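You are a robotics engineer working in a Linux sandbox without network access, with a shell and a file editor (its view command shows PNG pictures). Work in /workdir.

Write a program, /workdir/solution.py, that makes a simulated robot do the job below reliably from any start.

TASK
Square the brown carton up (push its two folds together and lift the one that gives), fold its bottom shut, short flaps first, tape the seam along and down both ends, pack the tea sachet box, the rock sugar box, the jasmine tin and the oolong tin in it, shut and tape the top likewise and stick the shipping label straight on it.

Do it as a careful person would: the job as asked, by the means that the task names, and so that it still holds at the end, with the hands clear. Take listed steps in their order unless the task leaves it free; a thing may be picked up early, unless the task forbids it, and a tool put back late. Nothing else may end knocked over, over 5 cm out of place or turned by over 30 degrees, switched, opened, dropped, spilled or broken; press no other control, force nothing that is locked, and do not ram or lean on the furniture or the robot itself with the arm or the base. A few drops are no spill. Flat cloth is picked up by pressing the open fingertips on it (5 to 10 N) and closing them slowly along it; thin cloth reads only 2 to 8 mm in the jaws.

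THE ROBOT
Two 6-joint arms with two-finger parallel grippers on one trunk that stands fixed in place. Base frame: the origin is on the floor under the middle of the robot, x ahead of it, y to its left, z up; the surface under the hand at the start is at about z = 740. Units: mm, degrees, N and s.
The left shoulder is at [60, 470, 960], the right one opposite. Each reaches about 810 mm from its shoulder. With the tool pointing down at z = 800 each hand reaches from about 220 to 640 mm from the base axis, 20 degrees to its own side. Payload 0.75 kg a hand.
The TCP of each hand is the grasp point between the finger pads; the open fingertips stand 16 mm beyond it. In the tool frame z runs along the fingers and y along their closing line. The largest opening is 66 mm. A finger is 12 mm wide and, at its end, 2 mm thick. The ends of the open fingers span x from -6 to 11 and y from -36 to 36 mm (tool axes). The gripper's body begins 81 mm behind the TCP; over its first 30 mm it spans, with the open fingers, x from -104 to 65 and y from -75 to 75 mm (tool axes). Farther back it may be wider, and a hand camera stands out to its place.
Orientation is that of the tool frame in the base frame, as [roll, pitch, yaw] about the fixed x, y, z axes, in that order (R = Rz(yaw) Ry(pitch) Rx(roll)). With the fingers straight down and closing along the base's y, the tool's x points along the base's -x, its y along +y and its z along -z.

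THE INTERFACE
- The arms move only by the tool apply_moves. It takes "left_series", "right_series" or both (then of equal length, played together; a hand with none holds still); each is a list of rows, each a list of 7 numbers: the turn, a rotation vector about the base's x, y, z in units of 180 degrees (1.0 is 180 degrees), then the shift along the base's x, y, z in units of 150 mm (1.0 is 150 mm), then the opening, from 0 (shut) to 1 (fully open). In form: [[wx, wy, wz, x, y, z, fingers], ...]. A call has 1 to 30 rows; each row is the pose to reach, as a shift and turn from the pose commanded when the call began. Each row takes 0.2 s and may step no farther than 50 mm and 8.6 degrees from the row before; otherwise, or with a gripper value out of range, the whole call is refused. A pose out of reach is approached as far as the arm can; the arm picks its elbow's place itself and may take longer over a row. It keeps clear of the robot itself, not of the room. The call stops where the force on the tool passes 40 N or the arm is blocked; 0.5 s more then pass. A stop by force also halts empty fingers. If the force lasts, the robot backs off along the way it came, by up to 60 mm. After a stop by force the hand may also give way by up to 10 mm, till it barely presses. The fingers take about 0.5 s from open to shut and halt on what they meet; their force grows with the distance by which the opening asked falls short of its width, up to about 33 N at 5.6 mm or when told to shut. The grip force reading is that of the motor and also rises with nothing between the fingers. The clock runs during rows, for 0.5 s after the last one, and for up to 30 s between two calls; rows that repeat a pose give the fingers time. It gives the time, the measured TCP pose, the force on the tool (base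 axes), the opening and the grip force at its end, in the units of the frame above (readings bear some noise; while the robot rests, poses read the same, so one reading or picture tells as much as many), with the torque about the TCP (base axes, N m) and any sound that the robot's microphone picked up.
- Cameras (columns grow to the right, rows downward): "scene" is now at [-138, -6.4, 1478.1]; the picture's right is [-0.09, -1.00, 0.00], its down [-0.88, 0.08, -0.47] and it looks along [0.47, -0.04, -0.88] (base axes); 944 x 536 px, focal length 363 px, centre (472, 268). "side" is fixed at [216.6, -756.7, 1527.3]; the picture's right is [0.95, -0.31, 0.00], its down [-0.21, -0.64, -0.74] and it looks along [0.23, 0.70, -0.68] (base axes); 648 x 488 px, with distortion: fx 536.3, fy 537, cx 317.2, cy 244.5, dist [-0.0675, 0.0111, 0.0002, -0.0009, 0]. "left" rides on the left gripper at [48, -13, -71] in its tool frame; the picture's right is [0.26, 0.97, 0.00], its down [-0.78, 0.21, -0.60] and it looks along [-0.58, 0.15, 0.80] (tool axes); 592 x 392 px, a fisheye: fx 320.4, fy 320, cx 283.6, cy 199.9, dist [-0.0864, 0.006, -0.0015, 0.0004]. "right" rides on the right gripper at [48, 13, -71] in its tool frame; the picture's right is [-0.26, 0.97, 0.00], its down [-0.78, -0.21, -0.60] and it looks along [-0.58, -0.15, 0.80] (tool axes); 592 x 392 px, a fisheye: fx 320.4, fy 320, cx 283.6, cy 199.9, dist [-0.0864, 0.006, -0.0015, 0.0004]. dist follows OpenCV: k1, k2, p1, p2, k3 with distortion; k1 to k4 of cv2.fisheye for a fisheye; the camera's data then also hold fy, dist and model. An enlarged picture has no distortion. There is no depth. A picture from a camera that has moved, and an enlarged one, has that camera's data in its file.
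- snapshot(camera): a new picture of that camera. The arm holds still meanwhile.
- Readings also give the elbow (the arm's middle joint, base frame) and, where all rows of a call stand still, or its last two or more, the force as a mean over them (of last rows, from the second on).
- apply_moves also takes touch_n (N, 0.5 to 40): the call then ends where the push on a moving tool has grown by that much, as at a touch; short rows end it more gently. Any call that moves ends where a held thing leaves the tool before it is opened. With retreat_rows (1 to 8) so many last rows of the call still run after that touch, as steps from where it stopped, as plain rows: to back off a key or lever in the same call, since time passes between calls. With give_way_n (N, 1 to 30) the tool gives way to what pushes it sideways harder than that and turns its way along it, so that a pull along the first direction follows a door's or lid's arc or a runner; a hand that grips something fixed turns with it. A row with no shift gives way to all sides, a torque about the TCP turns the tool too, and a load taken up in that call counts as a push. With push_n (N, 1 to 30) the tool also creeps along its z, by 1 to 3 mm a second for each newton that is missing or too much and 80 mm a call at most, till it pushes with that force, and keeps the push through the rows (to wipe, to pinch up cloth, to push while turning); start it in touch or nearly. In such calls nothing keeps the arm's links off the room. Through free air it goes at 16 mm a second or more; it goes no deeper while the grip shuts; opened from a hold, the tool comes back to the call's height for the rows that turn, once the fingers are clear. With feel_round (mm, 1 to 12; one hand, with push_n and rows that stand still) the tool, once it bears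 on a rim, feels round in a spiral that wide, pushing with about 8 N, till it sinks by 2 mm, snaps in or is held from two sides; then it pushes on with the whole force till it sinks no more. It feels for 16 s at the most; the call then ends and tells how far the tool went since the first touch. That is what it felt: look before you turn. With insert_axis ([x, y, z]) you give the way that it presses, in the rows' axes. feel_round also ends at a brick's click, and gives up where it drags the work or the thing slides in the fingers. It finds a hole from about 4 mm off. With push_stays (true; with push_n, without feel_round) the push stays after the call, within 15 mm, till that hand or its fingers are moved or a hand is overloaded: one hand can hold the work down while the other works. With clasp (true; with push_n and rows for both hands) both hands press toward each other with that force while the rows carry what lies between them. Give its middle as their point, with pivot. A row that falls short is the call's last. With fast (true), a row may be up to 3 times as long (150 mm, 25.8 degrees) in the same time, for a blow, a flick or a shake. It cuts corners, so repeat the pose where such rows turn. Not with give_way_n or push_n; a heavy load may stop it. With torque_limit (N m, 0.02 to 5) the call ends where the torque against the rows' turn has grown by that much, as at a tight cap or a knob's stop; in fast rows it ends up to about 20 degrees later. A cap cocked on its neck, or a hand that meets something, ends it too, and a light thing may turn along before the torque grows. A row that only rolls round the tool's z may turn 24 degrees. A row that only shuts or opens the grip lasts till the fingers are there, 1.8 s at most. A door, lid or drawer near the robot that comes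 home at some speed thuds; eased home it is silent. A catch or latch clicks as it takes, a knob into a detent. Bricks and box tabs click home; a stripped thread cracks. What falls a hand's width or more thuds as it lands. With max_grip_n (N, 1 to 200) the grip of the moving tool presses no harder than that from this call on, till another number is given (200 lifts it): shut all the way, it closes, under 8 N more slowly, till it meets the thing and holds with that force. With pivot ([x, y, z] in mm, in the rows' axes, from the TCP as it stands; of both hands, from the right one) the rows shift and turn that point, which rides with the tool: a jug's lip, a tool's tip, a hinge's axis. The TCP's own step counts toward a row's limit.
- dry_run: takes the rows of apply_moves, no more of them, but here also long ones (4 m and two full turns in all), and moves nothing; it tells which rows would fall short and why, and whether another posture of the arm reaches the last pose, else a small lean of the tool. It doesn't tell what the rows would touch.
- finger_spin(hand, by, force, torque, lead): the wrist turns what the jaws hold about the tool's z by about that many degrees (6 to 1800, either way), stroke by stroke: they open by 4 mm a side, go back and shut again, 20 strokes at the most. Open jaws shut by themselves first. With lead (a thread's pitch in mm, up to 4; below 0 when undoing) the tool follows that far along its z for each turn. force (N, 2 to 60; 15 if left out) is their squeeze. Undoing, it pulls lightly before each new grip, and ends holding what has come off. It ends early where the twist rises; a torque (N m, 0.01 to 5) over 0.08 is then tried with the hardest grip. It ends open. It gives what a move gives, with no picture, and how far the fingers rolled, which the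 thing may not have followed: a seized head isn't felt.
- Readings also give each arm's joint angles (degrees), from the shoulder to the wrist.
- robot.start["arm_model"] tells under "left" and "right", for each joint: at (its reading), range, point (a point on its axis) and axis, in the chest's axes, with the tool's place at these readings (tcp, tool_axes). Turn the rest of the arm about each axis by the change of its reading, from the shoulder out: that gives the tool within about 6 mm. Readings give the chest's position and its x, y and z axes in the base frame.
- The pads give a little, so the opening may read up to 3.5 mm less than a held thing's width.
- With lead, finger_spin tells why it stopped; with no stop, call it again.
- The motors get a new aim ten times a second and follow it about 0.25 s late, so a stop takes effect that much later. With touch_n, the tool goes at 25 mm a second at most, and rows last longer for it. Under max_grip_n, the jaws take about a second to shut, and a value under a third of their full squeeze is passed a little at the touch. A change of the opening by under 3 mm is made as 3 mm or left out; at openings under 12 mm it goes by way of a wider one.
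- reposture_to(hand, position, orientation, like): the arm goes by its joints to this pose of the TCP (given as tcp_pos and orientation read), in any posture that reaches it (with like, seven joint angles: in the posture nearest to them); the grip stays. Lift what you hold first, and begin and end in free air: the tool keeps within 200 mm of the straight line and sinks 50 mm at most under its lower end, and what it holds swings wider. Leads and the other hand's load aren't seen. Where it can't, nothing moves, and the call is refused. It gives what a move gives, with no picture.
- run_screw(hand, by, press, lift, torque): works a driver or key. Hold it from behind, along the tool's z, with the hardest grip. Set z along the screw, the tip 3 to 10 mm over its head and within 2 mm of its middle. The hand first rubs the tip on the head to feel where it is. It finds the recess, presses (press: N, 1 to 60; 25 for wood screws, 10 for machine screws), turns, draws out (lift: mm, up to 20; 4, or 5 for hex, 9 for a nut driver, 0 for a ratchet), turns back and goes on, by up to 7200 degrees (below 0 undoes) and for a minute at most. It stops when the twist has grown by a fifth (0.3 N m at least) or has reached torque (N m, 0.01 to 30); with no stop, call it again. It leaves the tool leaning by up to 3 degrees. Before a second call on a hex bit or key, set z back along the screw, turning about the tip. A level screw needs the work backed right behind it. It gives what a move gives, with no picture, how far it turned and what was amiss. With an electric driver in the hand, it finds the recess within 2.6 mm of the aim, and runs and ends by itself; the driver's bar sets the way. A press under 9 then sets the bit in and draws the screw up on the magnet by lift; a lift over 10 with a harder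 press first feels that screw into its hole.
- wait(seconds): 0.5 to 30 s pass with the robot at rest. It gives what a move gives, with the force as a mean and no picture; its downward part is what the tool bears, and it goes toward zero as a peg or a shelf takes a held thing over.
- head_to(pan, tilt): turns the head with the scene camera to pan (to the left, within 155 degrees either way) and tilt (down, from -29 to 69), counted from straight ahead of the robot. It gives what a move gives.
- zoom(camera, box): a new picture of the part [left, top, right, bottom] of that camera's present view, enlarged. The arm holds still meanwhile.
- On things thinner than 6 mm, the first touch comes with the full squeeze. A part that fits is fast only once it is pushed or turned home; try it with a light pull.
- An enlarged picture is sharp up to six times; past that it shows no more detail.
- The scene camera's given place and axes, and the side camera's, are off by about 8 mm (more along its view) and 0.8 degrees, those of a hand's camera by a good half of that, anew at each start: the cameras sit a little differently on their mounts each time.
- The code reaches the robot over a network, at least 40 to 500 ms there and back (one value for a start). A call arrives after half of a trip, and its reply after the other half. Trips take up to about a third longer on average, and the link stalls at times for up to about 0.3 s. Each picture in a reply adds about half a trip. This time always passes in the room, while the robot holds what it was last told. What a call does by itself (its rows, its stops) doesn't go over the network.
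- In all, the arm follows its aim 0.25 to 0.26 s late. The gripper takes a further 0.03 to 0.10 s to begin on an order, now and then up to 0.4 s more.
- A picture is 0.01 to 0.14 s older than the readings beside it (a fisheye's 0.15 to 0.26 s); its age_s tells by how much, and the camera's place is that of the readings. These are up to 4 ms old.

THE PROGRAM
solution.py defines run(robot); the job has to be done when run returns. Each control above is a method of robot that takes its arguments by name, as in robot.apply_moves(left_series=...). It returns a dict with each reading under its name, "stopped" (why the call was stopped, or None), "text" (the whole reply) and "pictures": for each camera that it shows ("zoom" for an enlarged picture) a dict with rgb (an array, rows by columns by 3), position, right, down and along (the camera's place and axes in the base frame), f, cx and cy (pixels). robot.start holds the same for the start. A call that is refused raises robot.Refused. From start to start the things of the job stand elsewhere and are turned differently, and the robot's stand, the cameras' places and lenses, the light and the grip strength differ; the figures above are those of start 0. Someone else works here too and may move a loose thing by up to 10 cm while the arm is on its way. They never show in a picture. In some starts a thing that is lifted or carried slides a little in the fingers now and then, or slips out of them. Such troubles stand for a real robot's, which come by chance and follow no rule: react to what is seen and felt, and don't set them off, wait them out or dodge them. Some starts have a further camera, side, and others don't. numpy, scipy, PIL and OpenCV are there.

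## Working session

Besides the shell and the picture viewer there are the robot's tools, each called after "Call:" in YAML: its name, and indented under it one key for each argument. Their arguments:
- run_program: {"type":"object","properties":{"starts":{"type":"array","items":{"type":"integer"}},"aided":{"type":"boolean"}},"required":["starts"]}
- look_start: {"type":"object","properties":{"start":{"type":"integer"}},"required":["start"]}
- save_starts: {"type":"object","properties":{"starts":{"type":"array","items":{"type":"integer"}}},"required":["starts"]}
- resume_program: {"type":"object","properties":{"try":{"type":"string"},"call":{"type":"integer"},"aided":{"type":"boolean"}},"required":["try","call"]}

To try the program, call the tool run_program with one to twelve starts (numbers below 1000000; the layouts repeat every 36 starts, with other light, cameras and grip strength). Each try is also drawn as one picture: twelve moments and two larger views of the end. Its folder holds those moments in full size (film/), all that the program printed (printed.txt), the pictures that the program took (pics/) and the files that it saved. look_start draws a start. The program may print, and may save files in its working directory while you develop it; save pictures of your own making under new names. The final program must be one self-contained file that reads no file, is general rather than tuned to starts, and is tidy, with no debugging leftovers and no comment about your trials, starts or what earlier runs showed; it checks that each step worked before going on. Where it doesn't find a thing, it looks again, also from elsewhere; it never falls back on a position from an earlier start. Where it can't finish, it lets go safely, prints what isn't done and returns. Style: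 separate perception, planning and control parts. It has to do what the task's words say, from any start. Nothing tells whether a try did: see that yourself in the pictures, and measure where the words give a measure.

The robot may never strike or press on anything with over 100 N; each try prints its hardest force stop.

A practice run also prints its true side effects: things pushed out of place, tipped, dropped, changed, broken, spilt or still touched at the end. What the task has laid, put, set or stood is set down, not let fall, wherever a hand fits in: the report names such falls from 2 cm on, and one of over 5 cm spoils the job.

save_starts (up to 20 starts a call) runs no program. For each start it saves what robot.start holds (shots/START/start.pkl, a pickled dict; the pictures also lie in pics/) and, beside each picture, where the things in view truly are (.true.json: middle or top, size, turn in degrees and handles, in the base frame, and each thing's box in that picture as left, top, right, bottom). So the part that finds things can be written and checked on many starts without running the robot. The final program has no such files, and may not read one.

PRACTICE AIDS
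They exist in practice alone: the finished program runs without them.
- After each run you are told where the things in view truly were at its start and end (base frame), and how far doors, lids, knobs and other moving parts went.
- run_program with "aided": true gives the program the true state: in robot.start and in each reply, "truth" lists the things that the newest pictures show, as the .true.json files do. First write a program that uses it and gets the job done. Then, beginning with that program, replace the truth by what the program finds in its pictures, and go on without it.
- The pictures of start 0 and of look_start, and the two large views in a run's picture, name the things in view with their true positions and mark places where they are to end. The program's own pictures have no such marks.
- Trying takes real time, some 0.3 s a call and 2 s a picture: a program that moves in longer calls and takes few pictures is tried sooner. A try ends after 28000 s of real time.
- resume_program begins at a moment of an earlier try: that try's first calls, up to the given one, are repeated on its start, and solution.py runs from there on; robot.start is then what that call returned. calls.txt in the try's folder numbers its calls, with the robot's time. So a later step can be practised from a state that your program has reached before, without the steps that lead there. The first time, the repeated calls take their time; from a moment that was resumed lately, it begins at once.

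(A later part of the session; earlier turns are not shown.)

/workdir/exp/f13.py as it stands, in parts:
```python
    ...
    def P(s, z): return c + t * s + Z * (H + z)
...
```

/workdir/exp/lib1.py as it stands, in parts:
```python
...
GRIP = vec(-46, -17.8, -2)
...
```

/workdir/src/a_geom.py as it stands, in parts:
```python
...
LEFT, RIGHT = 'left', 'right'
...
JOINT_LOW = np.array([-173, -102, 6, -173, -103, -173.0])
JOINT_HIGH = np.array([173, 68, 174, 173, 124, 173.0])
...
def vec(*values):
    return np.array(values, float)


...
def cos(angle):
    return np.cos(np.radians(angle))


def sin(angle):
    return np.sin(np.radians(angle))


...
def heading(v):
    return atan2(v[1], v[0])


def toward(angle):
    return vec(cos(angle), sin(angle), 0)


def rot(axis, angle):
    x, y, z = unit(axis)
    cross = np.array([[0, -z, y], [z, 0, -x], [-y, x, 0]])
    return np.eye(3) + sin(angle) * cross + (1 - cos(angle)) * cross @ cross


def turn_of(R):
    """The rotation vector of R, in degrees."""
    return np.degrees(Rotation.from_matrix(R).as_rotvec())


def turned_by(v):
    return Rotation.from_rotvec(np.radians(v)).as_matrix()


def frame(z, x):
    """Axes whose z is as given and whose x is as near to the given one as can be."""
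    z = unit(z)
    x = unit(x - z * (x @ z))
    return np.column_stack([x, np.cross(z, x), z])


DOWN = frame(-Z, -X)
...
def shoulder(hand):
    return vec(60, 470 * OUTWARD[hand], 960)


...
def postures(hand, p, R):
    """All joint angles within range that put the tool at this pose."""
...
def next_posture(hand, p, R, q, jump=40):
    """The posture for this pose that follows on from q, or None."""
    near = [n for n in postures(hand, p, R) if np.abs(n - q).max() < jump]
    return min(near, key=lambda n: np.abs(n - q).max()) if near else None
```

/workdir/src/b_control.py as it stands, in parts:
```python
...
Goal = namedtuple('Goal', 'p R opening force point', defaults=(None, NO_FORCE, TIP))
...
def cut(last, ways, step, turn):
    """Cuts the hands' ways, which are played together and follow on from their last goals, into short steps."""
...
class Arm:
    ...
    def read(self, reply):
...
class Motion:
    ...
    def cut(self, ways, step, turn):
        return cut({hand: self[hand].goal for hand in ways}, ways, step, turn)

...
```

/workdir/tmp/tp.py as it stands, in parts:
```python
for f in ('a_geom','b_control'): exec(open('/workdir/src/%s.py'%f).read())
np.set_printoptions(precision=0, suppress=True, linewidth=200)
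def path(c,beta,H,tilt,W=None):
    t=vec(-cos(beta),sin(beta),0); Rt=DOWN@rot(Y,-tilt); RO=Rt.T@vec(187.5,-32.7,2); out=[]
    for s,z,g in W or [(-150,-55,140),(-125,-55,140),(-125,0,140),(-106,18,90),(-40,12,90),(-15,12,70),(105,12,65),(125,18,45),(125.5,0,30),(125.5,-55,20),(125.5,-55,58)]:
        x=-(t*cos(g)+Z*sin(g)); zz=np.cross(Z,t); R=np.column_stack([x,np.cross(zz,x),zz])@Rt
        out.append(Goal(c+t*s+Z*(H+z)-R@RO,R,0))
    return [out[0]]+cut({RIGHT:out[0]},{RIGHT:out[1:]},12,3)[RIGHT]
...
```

```bash
cd /workdir && cat > tmp/tp2.py <<'EOF'
exec(open('/workdir/tmp/tp.py').read().split("if __name__")[0])
JOINT_LOW[[3,5]]=-181; JOINT_HIGH[[3,5]]=181
print(np.round(DOWN@rot(Y,-20)@Z*100))
for tilt,H,beta in ((0,919,36),(0,846,36),(18,919,36),(0,919,10),(0,919,60)):
    print(tilt,H,beta); P=path(vec(355,0,0),beta,H,tilt)
    for g in P[::8]+P[-16:-15]: print('   ',g.p,g.p-g.R[:,2]*200,*postures(RIGHT,g.p,g.R))
EOF
python3 tmp/tp2.py
```

```text
[ 34.   0. -94.]
0 919 36
    [ 611. -183.  959.] [ 493. -345.  959.] [ 16.  37.  95. 131.  54.  84.] [ 16.  37.  95. -49. -54. -96.]
    [ 591. -169. 1014.] [ 473. -330. 1014.] [ 19.  29.  98. 130.  49.  88.] [ 19.  29.  98. -50. -49. -92.]
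    [ 533. -127. 1066.] [ 415. -289. 1066.] [ 27.  17. 105. 137.  41.  62.] [  27.   17.  105.  -43.  -41. -118.]
    [ 476.  -85. 1118.] [ 358. -247. 1118.] [ 37.   8. 108. 145.  31.  34.] [  37.    8.  108.  -35.  -31. -146.]
    [ 406.  -34. 1118.] [ 288. -196. 1118.] [ 50.   6. 111. 172.  27.   5.] [  50.    6.  111.   -8.  -27. -175.]
    [ 332.   19. 1118.] [ 215. -143. 1118.] [  65.    6.  110. -157.   28.  -41.] [ 65.   6. 110.  23. -28. 139.]
    [ 259.   72. 1116.] [ 141.  -89. 1116.] [  78.   11.  104. -134.   34.  -65.] [ 78.  11. 104.  46. -34. 115.]
    [ 185.  126. 1099.] [  67.  -36. 1099.] [  89.   20.   94. -120.   42.  -92.] [ 89.  20.  94.  60. -42.  88.]
    [ 137.  161. 1041.] [  19.   -1. 1041.] [  95.   32.   87. -119.   48. -110.] [ 95.  32.  87.  61. -48.  70.]
    [121. 172. 959.] [  4.  11. 959.] [  97.   42.   85. -123.   54. -111.] [ 97.  42.  85.  57. -54.  69.]
    [ 168.  139. 1009.] [  50.  -23. 1009.] [  91.   31.   95. -128.   50.  -86.] [ 91.  31.  95.  52. -50.  94.]
    [125. 170. 979.] [  7.   8. 979.] [  96.   39.   86. -123.   53. -111.] [ 96.  39.  86.  57. -53.  69.]
0 846 36
    [ 611. -183.  886.] [ 493. -345.  886.] [ 16.  47.  93. 135.  60.  77.] [  16.   47.   93.  -45.  -60. -103.]
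    [ 591. -169.  941.] [ 473. -330.  941.] [ 19.  38.  99. 136.  56.  78.] [  19.   38.   99.  -44.  -56. -102.]
    [ 533. -127.  993.] [ 415. -289.  993.] [ 27.  26. 109. 144.  51.  51.] [  27.   26.  109.  -36.  -51. -129.]
    [ 476.  -85. 1045.] [ 358. -247. 1045.] [ 37.  16. 113. 154.  42.  23.] [  37.   16.  113.  -26.  -42. -157.]
    [ 406.  -34. 1045.] [ 288. -196. 1045.] [ 50.  13. 117. 174.  40.   2.] [  50.   13.  117.   -6.  -40. -178.]
    [ 332.   19. 1045.] [ 215. -143. 1045.] [  65.   14.  116. -163.   41.  -33.] [ 65.  14. 116.  17. -41. 147.]
    [ 259.   72. 1043.] [ 141.  -89. 1043.] [  78.   18.  109. -144.   44.  -52.] [ 78.  18. 109.  36. -44. 128.]
    [ 185.  126. 1026.] [  67.  -36. 1026.] [  89.   27.   98. -130.   48.  -78.] [ 89.  27.  98.  50. -48. 102.]
    [137. 161. 968.] [ 19.  -1. 968.] [  95.   39.   89. -126.   54. -100.] [ 95.  39.  89.  54. -54.  80.]
    [121. 172. 886.] [  4.  11. 886.] [  97.   52.   83. -128.   59. -104.] [ 97.  52.  83.  52. -59.  76.]
    [168. 139. 936.] [ 50. -23. 936.] [  91.   40.   96. -133.   56.  -77.] [ 91.  40.  96.  47. -56. 103.]
    [125. 170. 906.] [  7.   8. 906.] [  96.   48.   85. -127.   58. -103.] [ 96.  48.  85.  53. -58.  77.]
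18 919 36
    [ 611. -183.  959.] [ 537. -365.  999.] [ 12.  39.  83.  99.  55. 110.] [ 12.  39.  83. -81. -55. -70.]
    [ 591. -169. 1014.] [ 517. -350. 1054.] [ 15.  31.  86.  96.  52. 117.] [ 15.  31.  86. -84. -52. -63.]
    [ 533. -127. 1066.] [ 444. -297. 1122.] [ 24.  16.  95.  92.  36. 103.] [ 24.  16.  95. -88. -36. -77.]
    [ 476.  -85. 1118.] [ 366. -241. 1180.] [ 37.   6.  98.  75.  18. 104.] [  37.    6.   98. -105.  -18.  -76.]
    [ 406.  -34. 1118.] [ 292. -187. 1180.] [ 51.   3. 102.  36.   4. 141.] [  51.    3.  102. -144.   -4.  -39.]
    [ 332.   19. 1118.] [ 203. -122. 1176.] [  68.    5.  100.  -82.   19. -114.] [ 68.   5. 100.  98. -19.  66.]
    [ 259.   72. 1116.] [ 127.  -67. 1172.] [  81.   11.   92.  -81.   33. -115.] [ 81.  11.  92.  99. -33.  65.]
    [ 185.  126. 1099.] [  41.   -5. 1147.] [  92.   23.   80.  -83.   48. -126.] [ 92.  23.  80.  97. -48.  54.]
    [ 137.  161. 1041.] [ -19.   39. 1072.] [  99.   37.   70.  -90.   59. -136.] [ 99.  37.  70.  90. -59.  44.]
    [121. 172. 959.] [-38.  53. 980.] [ 101.   48.   68.  -97.   64. -134.] [101.  48.  68.  83. -64.  46.]
    [ 168.  139. 1009.] [  19.   11. 1051.] [  95.   33.   83.  -94.   52. -115.] [ 95.  33.  83.  86. -52.  65.]
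    [125. 170. 979.] [ -33.   49. 1003.] [ 100.   45.   70.  -95.   63. -134.] [100.  45.  70.  85. -63.  46.]
0 919 10
    [665. -53. 959.] [ 630. -250.  959.]
    [ 641.  -48. 1014.] [ 606. -245. 1014.] [ 22.  62.  35.  94.  58. 132.] [ 22.  62.  35. -86. -58. -48.]
    [ 571.  -36. 1066.] [ 536. -233. 1066.] [ 27.  41.  64. 101.  55.  97.] [ 27.  41.  64. -79. -55. -83.]
    [ 501.  -24. 1118.] [ 466. -221. 1118.] [ 32.  27.  79. 104.  50.  72.] [  32.   27.   79.  -76.  -50. -108.]
    [ 416.   -9. 1118.] [ 381. -206. 1118.] [ 40.  16.  97. 114.  45.  55.] [  40.   16.   97.  -66.  -45. -125.]
    [ 326.    7. 1118.] [ 291. -190. 1118.] [ 50.   7. 110. 128.  39.  25.] [  50.    7.  110.  -52.  -39. -155.]
    [ 237.   23. 1116.] [ 202. -174. 1116.] [ 64.   1. 118. 150.  32.   3.] [  64.    1.  118.  -30.  -32. -177.]
    [ 147.   39. 1099.] [ 112. -158. 1099.] [  80.    1.  122. -179.   32.  -40.] [ 80.   1. 122.   1. -32. 140.]
    [  88.   49. 1041.] [  53. -148. 1041.] [  91.    9.  125. -164.   45.  -72.] [ 91.   9. 125.  16. -45. 108.]
    [ 69.  52. 959.] [  35. -145.  959.] [  94.   22.  126. -163.   60.  -79.] [ 94.  22. 126.  17. -60. 101.]
    [ 126.   42. 1009.] [  91. -155. 1009.] [  84.   13.  127. -174.   50.  -50.] [ 84.  13. 127.   6. -50. 130.]
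    [ 74.  52. 979.] [  39. -145.  979.] [  94.   19.  126. -163.   56.  -77.] [ 94.  19. 126.  17. -56. 103.]
0 919 60
    [ 514. -271.  959.] [ 341. -371.  959.] [ 19.  19. 132. 168.  62.  56.] [  19.   19.  132.  -12.  -62. -124.]
    [ 502. -250. 1014.] [ 328. -350. 1014.] [ 24.   9. 132. 172.  51.  55.] [  24.    9.  132.   -8.  -51. -125.]
    [ 466. -188. 1066.] [ 293. -288. 1066.] [  38.    1.  129. -168.   41.   17.] [  38.    1.  129.   12.  -41. -163.]
    [ 431. -127. 1118.] [ 257. -227. 1118.] [  51.   -2.  121. -141.   35.  -30.] [ 51.  -2. 121.  39. -35. 150.]
    [ 387.  -52. 1118.] [ 214. -152. 1118.] [  64.    5.  112. -124.   42.  -50.] [ 64.   5. 112.  56. -42. 130.]
    [ 342.   27. 1118.] [ 169.  -73. 1118.] [  75.   15.   98. -111.   49.  -79.] [ 75.  15.  98.  69. -49. 101.]
    [ 296.  105. 1116.] [ 123.    5. 1116.] [  82.   27.   79. -102.   54.  -94.] [ 82.  27.  79.  78. -54.  86.]
    [ 251.  184. 1099.] [  78.   84. 1099.] [  88.   46.   50.  -93.   58. -123.] [ 88.  46.  50.  87. -58.  57.]
    [ 221.  236. 1041.] [  48.  136. 1041.]
    [211. 253. 959.] [ 38. 153. 959.]
    [ 240.  203. 1009.] [  67.  103. 1009.] [  89.   56.   48.  -98.   60. -121.] [ 89.  56.  48.  82. -60.  59.]
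    [214. 248. 979.] [ 41. 148. 979.]
```

```bash
cd /workdir
cat > tmp/tp3.py <<'EOF'
for f in ('a_geom','b_control'): exec(open('/workdir/src/%s.py'%f).read())
np.set_printoptions(precision=0, suppress=True, linewidth=200)
GRASP=frame(-Z,X); GRIP=vec(-54,-17.8,-4); RO=GRASP.T@(vec(141.5,-50.5,0)-GRIP); NO=GRASP.T@(vec(141.5,-50.5,-29)-GRIP)
def axes(t,g):
    x=-(t*cos(g)+Z*sin(g)); zz=np.cross(Z,t); return np.column_stack([x,np.cross(zz,x),zz])@GRASP
def fine(out): return [out[0]]+cut({RIGHT:out[0]},{RIGHT:out[1:]},12,3)[RIGHT]
def path(c,beta,H):
    t=vec(-cos(beta),sin(beta),0)
    return fine([Goal(c+t*s+Z*(H+z)-axes(t,g)@RO,axes(t,g),0) for s,z,g in [(-150,-55,140),(-125,-55,140),(-125,0,140),(-106,18,90),(-40,12,90),(-15,12,70),(105,12,65),(125,18,45),(125.5,0,30),(125.5,-55,30),(125.5,-55,58)]])
def trace(P):
    for q in postures(RIGHT,P[0].p,P[0].R):
        if q[4]>0: continue
        Q=[q]
        for g in P[1:]:
            q=next_posture(RIGHT,g.p,g.R,q)
            if q is None: return None
            Q.append(q)
        return np.array(Q)
def room(Q): return '--' if Q is None else '%.0f/%.0f'%(min((Q-JOINT_LOW).min(),(JOINT_HIGH-Q).min()),np.abs(Q[:,4]).min())
for H in (919,846):
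  for c in (vec(330,0,0),vec(355,-60,0),vec(355,0,0),vec(355,60,0),vec(400,0,0)):
    print(H,c[:2],' | '.join('%d: %s'%(b,room(trace(path(c,b,H)))) for b in (10,20,30,40,50,60,70)))
for c0,yaw in (((429,-392),-9),((464,-591),10),((414,-441),10),((380,-400),40),((480,-400),-30),((300,-550),30),((550,-500),0)):
    o=[]
    for dphi in (0,-20,-40,-60):
        Rg=rot(Z,yaw); p=vec(*c0,769)+Rg@GRIP; R=rot(toward(heading(p-shoulder(RIGHT))),9)@Rg@GRASP
        N0=p+Rg@GRASP@NO; v=turn_of(axes(toward(yaw+180+dphi),80)@R.T); P=[Goal(p+Z*120,R,0),Goal(p,R,0)]
        for f in np.linspace(.1,1,10):
            Rf=turned_by(v*f)@R; ti=np.degrees(np.arccos(-Rf[2,2])); P.append(Goal(N0-Rg[:,0]*100*f+Z*(12*sin(ti)+max(0,ti-66)*2)-Rf@NO,Rf,0))
        P+=[P[-1]._replace(p=P[-1].p+Z*60),path(vec(355,0,0),35,919)[0]]
        Q=trace(fine(P)); o.append(room(Q))
        if dphi==-40 and Q is not None: o.append(str(Q[0])+str(Q[10]))
    print(c0,yaw,*o)
EOF
python3 tmp/tp3.py
```

```text
919 [330.   0.] 10: 1/28 | 20: 18/27 | 30: 28/26 | 40: 26/25 | 50: 14/27 | 60: -- | 70: --
919 [355. -60.] 10: -- | 20: 16/28 | 30: 27/27 | 40: 36/27 | 50: 27/26 | 60: 16/30 | 70: --
919 [355.   0.] 10: -- | 20: 12/26 | 30: 25/25 | 40: 26/25 | 50: 15/26 | 60: -- | 70: --
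919 [355.  60.] 10: -- | 20: 6/23 | 30: 21/22 | 40: 14/21 | 50: -- | 60: -- | 70: --
919 [400.   0.] 10: -- | 20: -- | 30: 17/24 | 40: 27/24 | 50: 15/23 | 60: -- | 70: --
846 [330.   0.] 10: -- | 20: 9/40 | 30: 19/39 | 40: 18/39 | 50: 7/41 | 60: -- | 70: --
846 [355. -60.] 10: -- | 20: 7/44 | 30: 17/42 | 40: 25/42 | 50: 18/42 | 60: 8/44 | 70: --
846 [355.   0.] 10: -- | 20: 4/40 | 30: 15/39 | 40: 18/38 | 50: 7/39 | 60: -- | 70: --
846 [355.  60.] 10: -- | 20: -- | 30: 12/34 | 40: 7/34 | 50: -- | 60: -- | 70: --
846 [400.   0.] 10: -- | 20: -- | 30: 8/37 | 40: 18/36 | 50: 7/37 | 60: -- | 70: --
(429, -392) -9 -- 4/34 4/34 [   7.    3.  122. -169.  -56.   10.][   7.   21.  127. -164.  -34.    2.] 4/34
(464, -591) 10 -- -- -- 3/41
(414, -441) 10 -- -- 4/32 [  -5.    1.  126. -169.  -55.  -22.][  -5.   20.  131. -163.  -32.  -30.] 4/32
(380, -400) 40 -- -- -- 4/30
(480, -400) -30 3/39 3/39 3/39 [   8.   12.  110. -170.  -59.   32.][   8.   27.  115. -166.  -39.   27.] 3/36
(300, -550) 30 -- -- -- --
(550, -500) 0 -- -- 3/48 [ -10.   23.   94. -170.  -65.  -15.][ -10.   35.   98. -168.  -48.  -19.] 3/48
```

```bash
cd /workdir; ls src exp tmp | head -100
```

```text
exp:
e1.py
e10.py
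e11.py
e12.py
e13.py
e14.py
e15.py
e16.py
e17.py
e18.py
e19.py
e2.py
e20.py
e21.py
e22.py
e23.py
e24.py
e25.py
e26.py
e27.py
e28.py
e3.py
e4.py
e5.py
e6.py
e7.py
e8.py
e9.py
e9b.py
f1.py
f10.py
f11.py
f12.py
f13.py
f2.py
f3.py
f4.py
f5.py
f6.py
f7.py
f8.py
f9.py
g1.py
lib1.py

src:
a_geom.py
b_control.py
c_camera.py
xlib.py
z_dev.py

tmp:
ba.py
cl1.py
cl2.py
fit2.py
fite.py
fitk.py
fitl.py
fitl2.py
fitl3.py
fitm.py
lay.py
m.png
m0.png
m1.png
m2.png
mock
pnp.py
t1.py
tc.py
tc2.py
tc3.py
tc4.py
tp.py
tp2.py
tp3.py
```

```bash
cd /workdir; cat src/a_geom.py src/b_control.py
```

```text
"""Erects, packs, tapes and labels a carton with two arms.

The parts are: geometry and the arm's model, control, perception, planning, and the job's steps.
Lengths are in mm, angles in degrees and forces in N, all in the robot's base frame.
"""
import copy
from collections import namedtuple

import cv2
import numpy as np
from scipy import ndimage, optimize
from scipy.spatial.transform import Rotation


# ======================================================================================
# Geometry and the arm's model
# ======================================================================================

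X, Y, Z = np.eye(3)
LEFT, RIGHT = 'left', 'right'
HANDS = (LEFT, RIGHT)
OUTWARD = {LEFT: 1, RIGHT: -1}

TABLE = 740.0
PLATFORM_EDGE, PLATFORM_TOP = 165.0, 833.0

JOINT_LOW = np.array([-173, -102, 6, -173, -103, -173.0])
JOINT_HIGH = np.array([173, 68, 174, 173, 124, 173.0])
UPPER_ARM, FOREARM, HAND_LENGTH = np.array([60.0, 0, 300]), 300.0, 199.7
FULL_OPENING = 66.0
TIP = np.array([0, 0, 16.0])
TOE = np.array([-6, 0, 16.0])    # the fingertips' corner on their straight side
HEEL = np.array([6, 0, 16.0])    # and on their tapered side


class Trouble(Exception):
    """A step cannot be done."""


def vec(*values):
    return np.array(values, float)


def unit(v):
    return np.asarray(v, float) / np.linalg.norm(v)


def flat(v):
    return vec(v[0], v[1], 0)


def at_height(p, z):
    return vec(p[0], p[1], z)


def cos(angle):
    return np.cos(np.radians(angle))


def sin(angle):
    return np.sin(np.radians(angle))


def atan2(y, x):
    return np.degrees(np.arctan2(y, x))


def wrap(angle, period=360):
    return (angle + period / 2) % period - period / 2


def heading(v):
    return atan2(v[1], v[0])


def toward(angle):
    return vec(cos(angle), sin(angle), 0)


def rot(axis, angle):
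    x, y, z = unit(axis)
    cross = np.array([[0, -z, y], [z, 0, -x], [-y, x, 0]])
    return np.eye(3) + sin(angle) * cross + (1 - cos(angle)) * cross @ cross


def turn_of(R):
    """The rotation vector of R, in degrees."""
    return np.degrees(Rotation.from_matrix(R).as_rotvec())


def turned_by(v):
    return Rotation.from_rotvec(np.radians(v)).as_matrix()


def frame(z, x):
    """Axes whose z is as given and whose x is as near to the given one as can be."""
    z = unit(z)
    x = unit(x - z * (x @ z))
    return np.column_stack([x, np.cross(z, x), z])


DOWN = frame(-Z, -X)
WRIST_TO_TOOL = frame(X, -Z)


def shoulder(hand):
    return vec(60, 470 * OUTWARD[hand], 960)


def arm_chain(hand, q):
    """For joint angles q: a point on each joint's axis, the axes, and the tool's position and axes."""
    s = -OUTWARD[hand]
    waist = rot(Z, s * q[0])
    elbow = shoulder(hand) + waist @ rot(Y, q[1]) @ UPPER_ARM
    forearm = waist @ rot(Y, q[1] + q[2] - 90)
    wrist = elbow + forearm[:, 0] * FOREARM
    bent = forearm @ rot(X, s * q[3]) @ rot(Y, q[4])
    R = bent @ rot(X, s * q[5]) @ WRIST_TO_TOOL
    points = np.array([shoulder(hand), shoulder(hand), elbow, wrist, wrist, wrist])
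    axes = np.array([s * Z, waist[:, 1], waist[:, 1], s * forearm[:, 0], bent[:, 1], s * bent[:, 0]])
    return points, axes, wrist + R[:, 2] * HAND_LENGTH, R


def postures(hand, p, R):
    """All joint angles within range that put the tool at this pose."""
    s = -OUTWARD[hand]
    w = p - R[:, 2] * HAND_LENGTH - shoulder(hand)
    out, span, upper = np.hypot(w[0], w[1]), np.linalg.norm(w), np.linalg.norm(UPPER_ARM)
    if not 80 < span < upper + FOREARM - 2:
        return []
    lean = atan2(out, w[2]) - np.degrees(np.arccos((upper ** 2 + span ** 2 - FOREARM ** 2) / (2 * upper * span)))
    lift = lean - atan2(UPPER_ARM[0], UPPER_ARM[2])
    pitch = atan2(upper * cos(lean) - w[2], out - upper * sin(lean))
    M = (rot(Z, heading(w)) @ rot(Y, pitch)).T @ R @ WRIST_TO_TOOL.T
    bend = np.degrees(np.arccos(np.clip(M[0, 0], -1, 1)))
    twist, roll = atan2(M[1, 0], -M[2, 0]), atan2(M[0, 1], M[0, 2])
    arm = (s * heading(w), lift, pitch + 90 - lift)
    both = (vec(*arm, s * twist, bend, s * roll), vec(*arm, s * wrap(twist + 180), -bend, s * wrap(roll + 180)))
    return [q for q in both if (q >= JOINT_LOW).all() and (q <= JOINT_HIGH).all()]


def next_posture(hand, p, R, q, jump=40):
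    """The posture for this pose that follows on from q, or None."""
    near = [n for n in postures(hand, p, R) if np.abs(n - q).max() < jump]
    return min(near, key=lambda n: np.abs(n - q).max()) if near else None


# ======================================================================================
# Control
# ======================================================================================

FRICTION_LAG = np.array([0.18, 0.22, 0.13, 0.18, 0.25, 0.23])  # degrees that an unloaded joint trails by
STIFFNESS = np.array([2.7, 2.6, 3.0, 1.27, 1.3, 0.6])         # N m per degree
NO_FORCE = np.zeros(3)

# A tool pose, the opening in mm, and a force for the tool to exert at a point given in its own axes.
Goal = namedtuple('Goal', 'p R opening force point', defaults=(None, NO_FORCE, TIP))


class Unreachable(Trouble):
    pass


def joint_lead(hand, q, play, force, point):
    """How far the joints' aim must lead q to make up for friction and sag and to exert the force."""
    points, axes, p, R = arm_chain(hand, q)
    out = np.cross(axes[1], Z)
    upper, fore = (points[2] - points[1]) @ out / 300, (points[3] - points[2]) @ out / 300
    droop = axes @ np.cross(R[:, 2], -Z)
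    sag = vec(0, upper + 0.7 * fore + 0.15 * droop[1], 0.45 * fore + 0.1 * droop[2], 0.45 * droop[3],
              0.25 * droop[4], 0)
    torque = np.sum(axes * np.cross(p + R @ point - points, force), axis=1) / 1000
    flex = torque / STIFFNESS
    return (FRICTION_LAG + 0.72 * np.abs(sag - 0.3 * flex)) * play - 1.05 * sag + flex


def between(a, b, share):
    R = turned_by(turn_of(b.R @ a.R.T) * share) @ a.R
    mix = [u + (v - u) * share for u, v in ((a.p, b.p), (a.opening, b.opening), (a.force, b.force))]
    return Goal(mix[0], R, mix[1], mix[2], b.point)


def cut(last, ways, step, turn):
    """Cuts the hands' ways, which are played together and follow on from their last goals, into short steps."""
    fine = {hand: [] for hand in ways}
    for goals in zip(*ways.values()):
        goals = {hand: goal if goal.opening is not None else goal._replace(opening=last[hand].opening)
                 for hand, goal in zip(ways, goals)}
        count = max(max(np.linalg.norm(goal.p - last[hand].p) / step,
                        np.linalg.norm(turn_of(goal.R @ last[hand].R.T)) / turn,
                        np.linalg.norm(goal.force - last[hand].force) / 5, 1) for hand, goal in goals.items())
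        count = int(np.ceil(count - 1e-6))
        for hand, goal in goals.items():
            fine[hand] += [between(last[hand], goal, (k + 1) / count) for k in range(count)]
        last = goals
    return fine


class Arm:
    """What is wanted of one arm, what it was told, and what it reads."""

    def __init__(self, hand, reply):
        self.hand = hand
        self.offsets = np.zeros(6)
        self.read(reply)
        self.goal = Goal(self.p, self.R, self.opening)
        self.trim = np.zeros(3), np.eye(3)
        self.plan_q, self.play = self.q, np.zeros(6)
        self.sent = self.aim(self.goal, self.q, self.play)

    def read(self, reply):
        self.told = (vec(*reply[self.hand + '_tcp_pos']),
                     Rotation.from_euler('xyz', reply[self.hand + '_orientation'], degrees=True).as_matrix())
        rough = np.delete(reply[self.hand + '_joint angles'], 2)
        exact = next_posture(self.hand, *self.told, rough, jump=3)
        self.q = (rough if exact is None else exact) + self.offsets
        self.p, self.R = arm_chain(self.hand, self.q)[2:]
        self.force = vec(*reply[self.hand + '_contact_force'])
        self.opening = float(reply[self.hand + '_gripper_width'])

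    def calibrate(self, offsets):
        """From now on, poses are those that the arm truly has if its joints are that far beyond their readings."""
        change, self.offsets = offsets - self.offsets, offsets.copy()
        self.q, self.plan_q = self.q + change, self.plan_q + change
        self.p, self.R = arm_chain(self.hand, self.q)[2:]
        p, R = arm_chain(self.hand, self.plan_q)[2:]
        self.goal = self.goal._replace(p=p, R=R)

    def at(self, point):
        return self.p + self.R @ point

    def miss(self, point=TIP):
        """From where a point of the tool is to where it is wanted."""
        return self.goal.p + self.goal.R @ point - self.at(point)

    def aim(self, goal, q, play):
        p, R = arm_chain(self.hand, q - self.offsets + joint_lead(self.hand, q, play, goal.force, goal.point))[2:]
        return p + self.trim[0], R @ self.trim[1]

    def plan(self, goals):
        """For each goal of a finely cut way: the goal, its posture, the joints' play and the pose to ask for."""
        q, play, rows = self.plan_q, self.play, []
        for goal in goals:
            new = next_posture(self.hand, goal.p, goal.R, q)
            if new is None:
                raise Unreachable(f'the {self.hand} arm cannot reach {np.round(goal.p)}')
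            q, play = new, np.clip(play + (new - q) / 0.1, -1, 1)
            rows.append((goal, q, play, self.aim(goal, q, play)))
        return rows

    def learn(self):
        """In free air, what the tool misses its goal by is added to all further aims."""
        self.trim = self.trim[0] + self.goal.p - self.p, self.trim[1] @ self.R.T @ self.goal.R
        self.plan_q = self.q

    def learn_across(self, normal):
        """The same for a tool that bears on something with this normal: only what it misses by across that."""
        miss = self.miss(self.goal.point)
        self.trim = self.trim[0] + 0.8 * (miss - normal * (miss @ normal)), self.trim[1]

    def stay(self):
        """Takes the place where the tool stands for its goal."""
        self.goal = self.goal._replace(p=self.p, R=self.R, force=NO_FORCE)
        self.plan_q = self.q


class Motion:
    """Moves the arms along straight ways, making up for their soft joints."""

    def __init__(self, robot):
        self.robot = robot
        self.arms = {hand: Arm(hand, robot.start) for hand in HANDS}

    def __getitem__(self, hand):
        return self.arms[hand]

    def call(self, name, **arguments):
        reply = getattr(self.robot, name)(**arguments)
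        if 'left_tcp_pos' in reply:
            for arm in self.arms.values():
                arm.read(reply)
        return reply

    def cut(self, ways, step, turn):
        return cut({hand: self[hand].goal for hand in ways}, ways, step, turn)

    def reaches(self, ways):
        try:
            for hand, goals in self.cut(ways, 28, 5.5).items():
                self[hand].plan(goals)
        except Unreachable:
            return False
        return True

    def move(self, ways, step=28, turn=5.5, free=True, **options):
        """Plays the hands' ways (lists of goals). Returns why the robot stopped early, or None.

        free says that the hands end in free air, so that what they miss by can be learned from.
        """
        plans = {hand: self[hand].plan(goals) for hand, goals in self.cut(ways, step, turn).items()}
        count = len(next(iter(plans.values())))
        for first in range(0, count, 24):
            part = {hand: rows[first:first + 24] for hand, rows in plans.items()}
            reply = self.call('apply_moves', **self.series(part), **options)
            for hand, rows in part.items():
                arm = self[hand]
                arm.goal, arm.plan_q, arm.play, arm.sent = rows[-1]
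            if reply['stopped']:
                if 'now the measured one' in reply['stopped']:
                    for arm in self.arms.values():
                        arm.stay()
                        arm.sent = arm.told
                return reply['stopped']
        if free:
            for hand in ways:
                self[hand].learn()
        return None

    def series(self, part):
        """The rows for apply_moves; an overlong step is halved for all hands."""
        rows = {}
        for hand, plan in part.items():
            p0, R0 = self[hand].sent
            rows[hand] = np.array([[0] * 6 + [self[hand].goal.opening]]
                                  + [[*turn_of(R @ R0.T), *(p - p0), goal.opening] for goal, _, _, (p, R) in plan])
        steps = np.max([np.maximum(np.linalg.norm(np.diff(r[:, :3], axis=0), axis=1) / 8.3,
                                   np.linalg.norm(np.diff(r[:, 3:6], axis=0), axis=1) / 48) for r in rows.values()], 0)
        times = np.concatenate([k + np.arange(1, int(s) + 2) / (int(s) + 1) for k, s in enumerate(steps)])
        scale = [180] * 3 + [150] * 3 + [FULL_OPENING]
        series = {}
        for hand, r in rows.items():
            r = np.column_stack([np.interp(times, np.arange(len(r)), column) for column in r.T]) / scale
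            r[:, 6] = np.clip(r[:, 6], 0, 1)
            series[hand + '_series'] = r.tolist()
        return series

    def posture_for(self, hand, goals):
        """The posture to begin this way in so that it can be followed to its end, and the room that it leaves."""
        fine = [goals[0]] + cut({hand: goals[0]._replace(opening=0)}, {hand: goals[1:]}, 28, 5.5)[hand]
        options = []
        for first in postures(hand, goals[0].p, goals[0].R):
            q, room = first, 180
            for goal in fine:
                q = next_posture(hand, goal.p, goal.R, q)
                if q is None:
                    break
                room = min(room, (q - JOINT_LOW).min(), (JOINT_HIGH - q).min(), abs(q[4]))
            else:
                options.append((min(room, 12) - 10 * (first[4] * self[hand].q[4] < 0), room, first))
        if not options:
            raise Unreachable(f'the {hand} arm cannot follow its way from {np.round(goals[0].p)}')
        return max(options, key=lambda option: option[0])[:0:-1]

    def swing(self, ways):
        """Brings the hands, joint by joint, to where these ways begin, in postures that suit the whole ways."""
        ends = {hand: self.posture_for(hand, goals)[0] for hand, goals in ways.items()}
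        count = int(max(np.abs(ends[hand] - self[hand].plan_q) @ vec(.35, .35, .3, .15, .2, .18) for hand in ways)) + 1
        fine = {}
        for hand, q in ends.items():
            goal = ways[hand][0]
            fine[hand] = [Goal(*arm_chain(hand, step)[2:], goal.opening, point=goal.point)
                          for step in np.linspace(self[hand].plan_q, q, count + 1)[1:]]
        stopped = self.move(fine, step=40, turn=7.5)
        for hand, q in ends.items():
            if np.abs(self[hand].q - q).max() > 30:
                print('branch differs', hand, self[hand].q, q)
        return stopped

    def go(self, hand, *goals, **options):
        return self.move({hand: list(goals)}, **options)

    def shifted(self, hand, by, **changes):
        goal = self[hand].goal
        return goal._replace(p=goal.p + by, **changes)

    def shift(self, hand, by, **options):
        return self.go(hand, self.shifted(hand, by), **options)

    def settle(self, *hands, within=1.2):
        """Brings hands in free air closer to their goals."""
        for _ in range(2):
            off = [hand for hand in hands if np.linalg.norm(self[hand].miss()) > within]
            if off:
                self.move({hand: [self[hand].goal] for hand in off})

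    def grip(self, hand, opening, **options):
        return self.go(hand, self[hand].goal._replace(opening=opening), free=False, **options)

    def feel(self, hand, direction, reach, lag=2.5, step=3.0, point=TIP):
        """Goes on in short steps till the tool is held back by lag. Says whether it was."""
        start = self[hand].miss(point) @ direction
        for _ in range(int(np.ceil(reach / step))):
            if self.shift(hand, direction * step, free=False):
                return True
            if self[hand].miss(point) @ direction - max(min(start, 1.0), -1.0) > lag:
                return True
        return False
```

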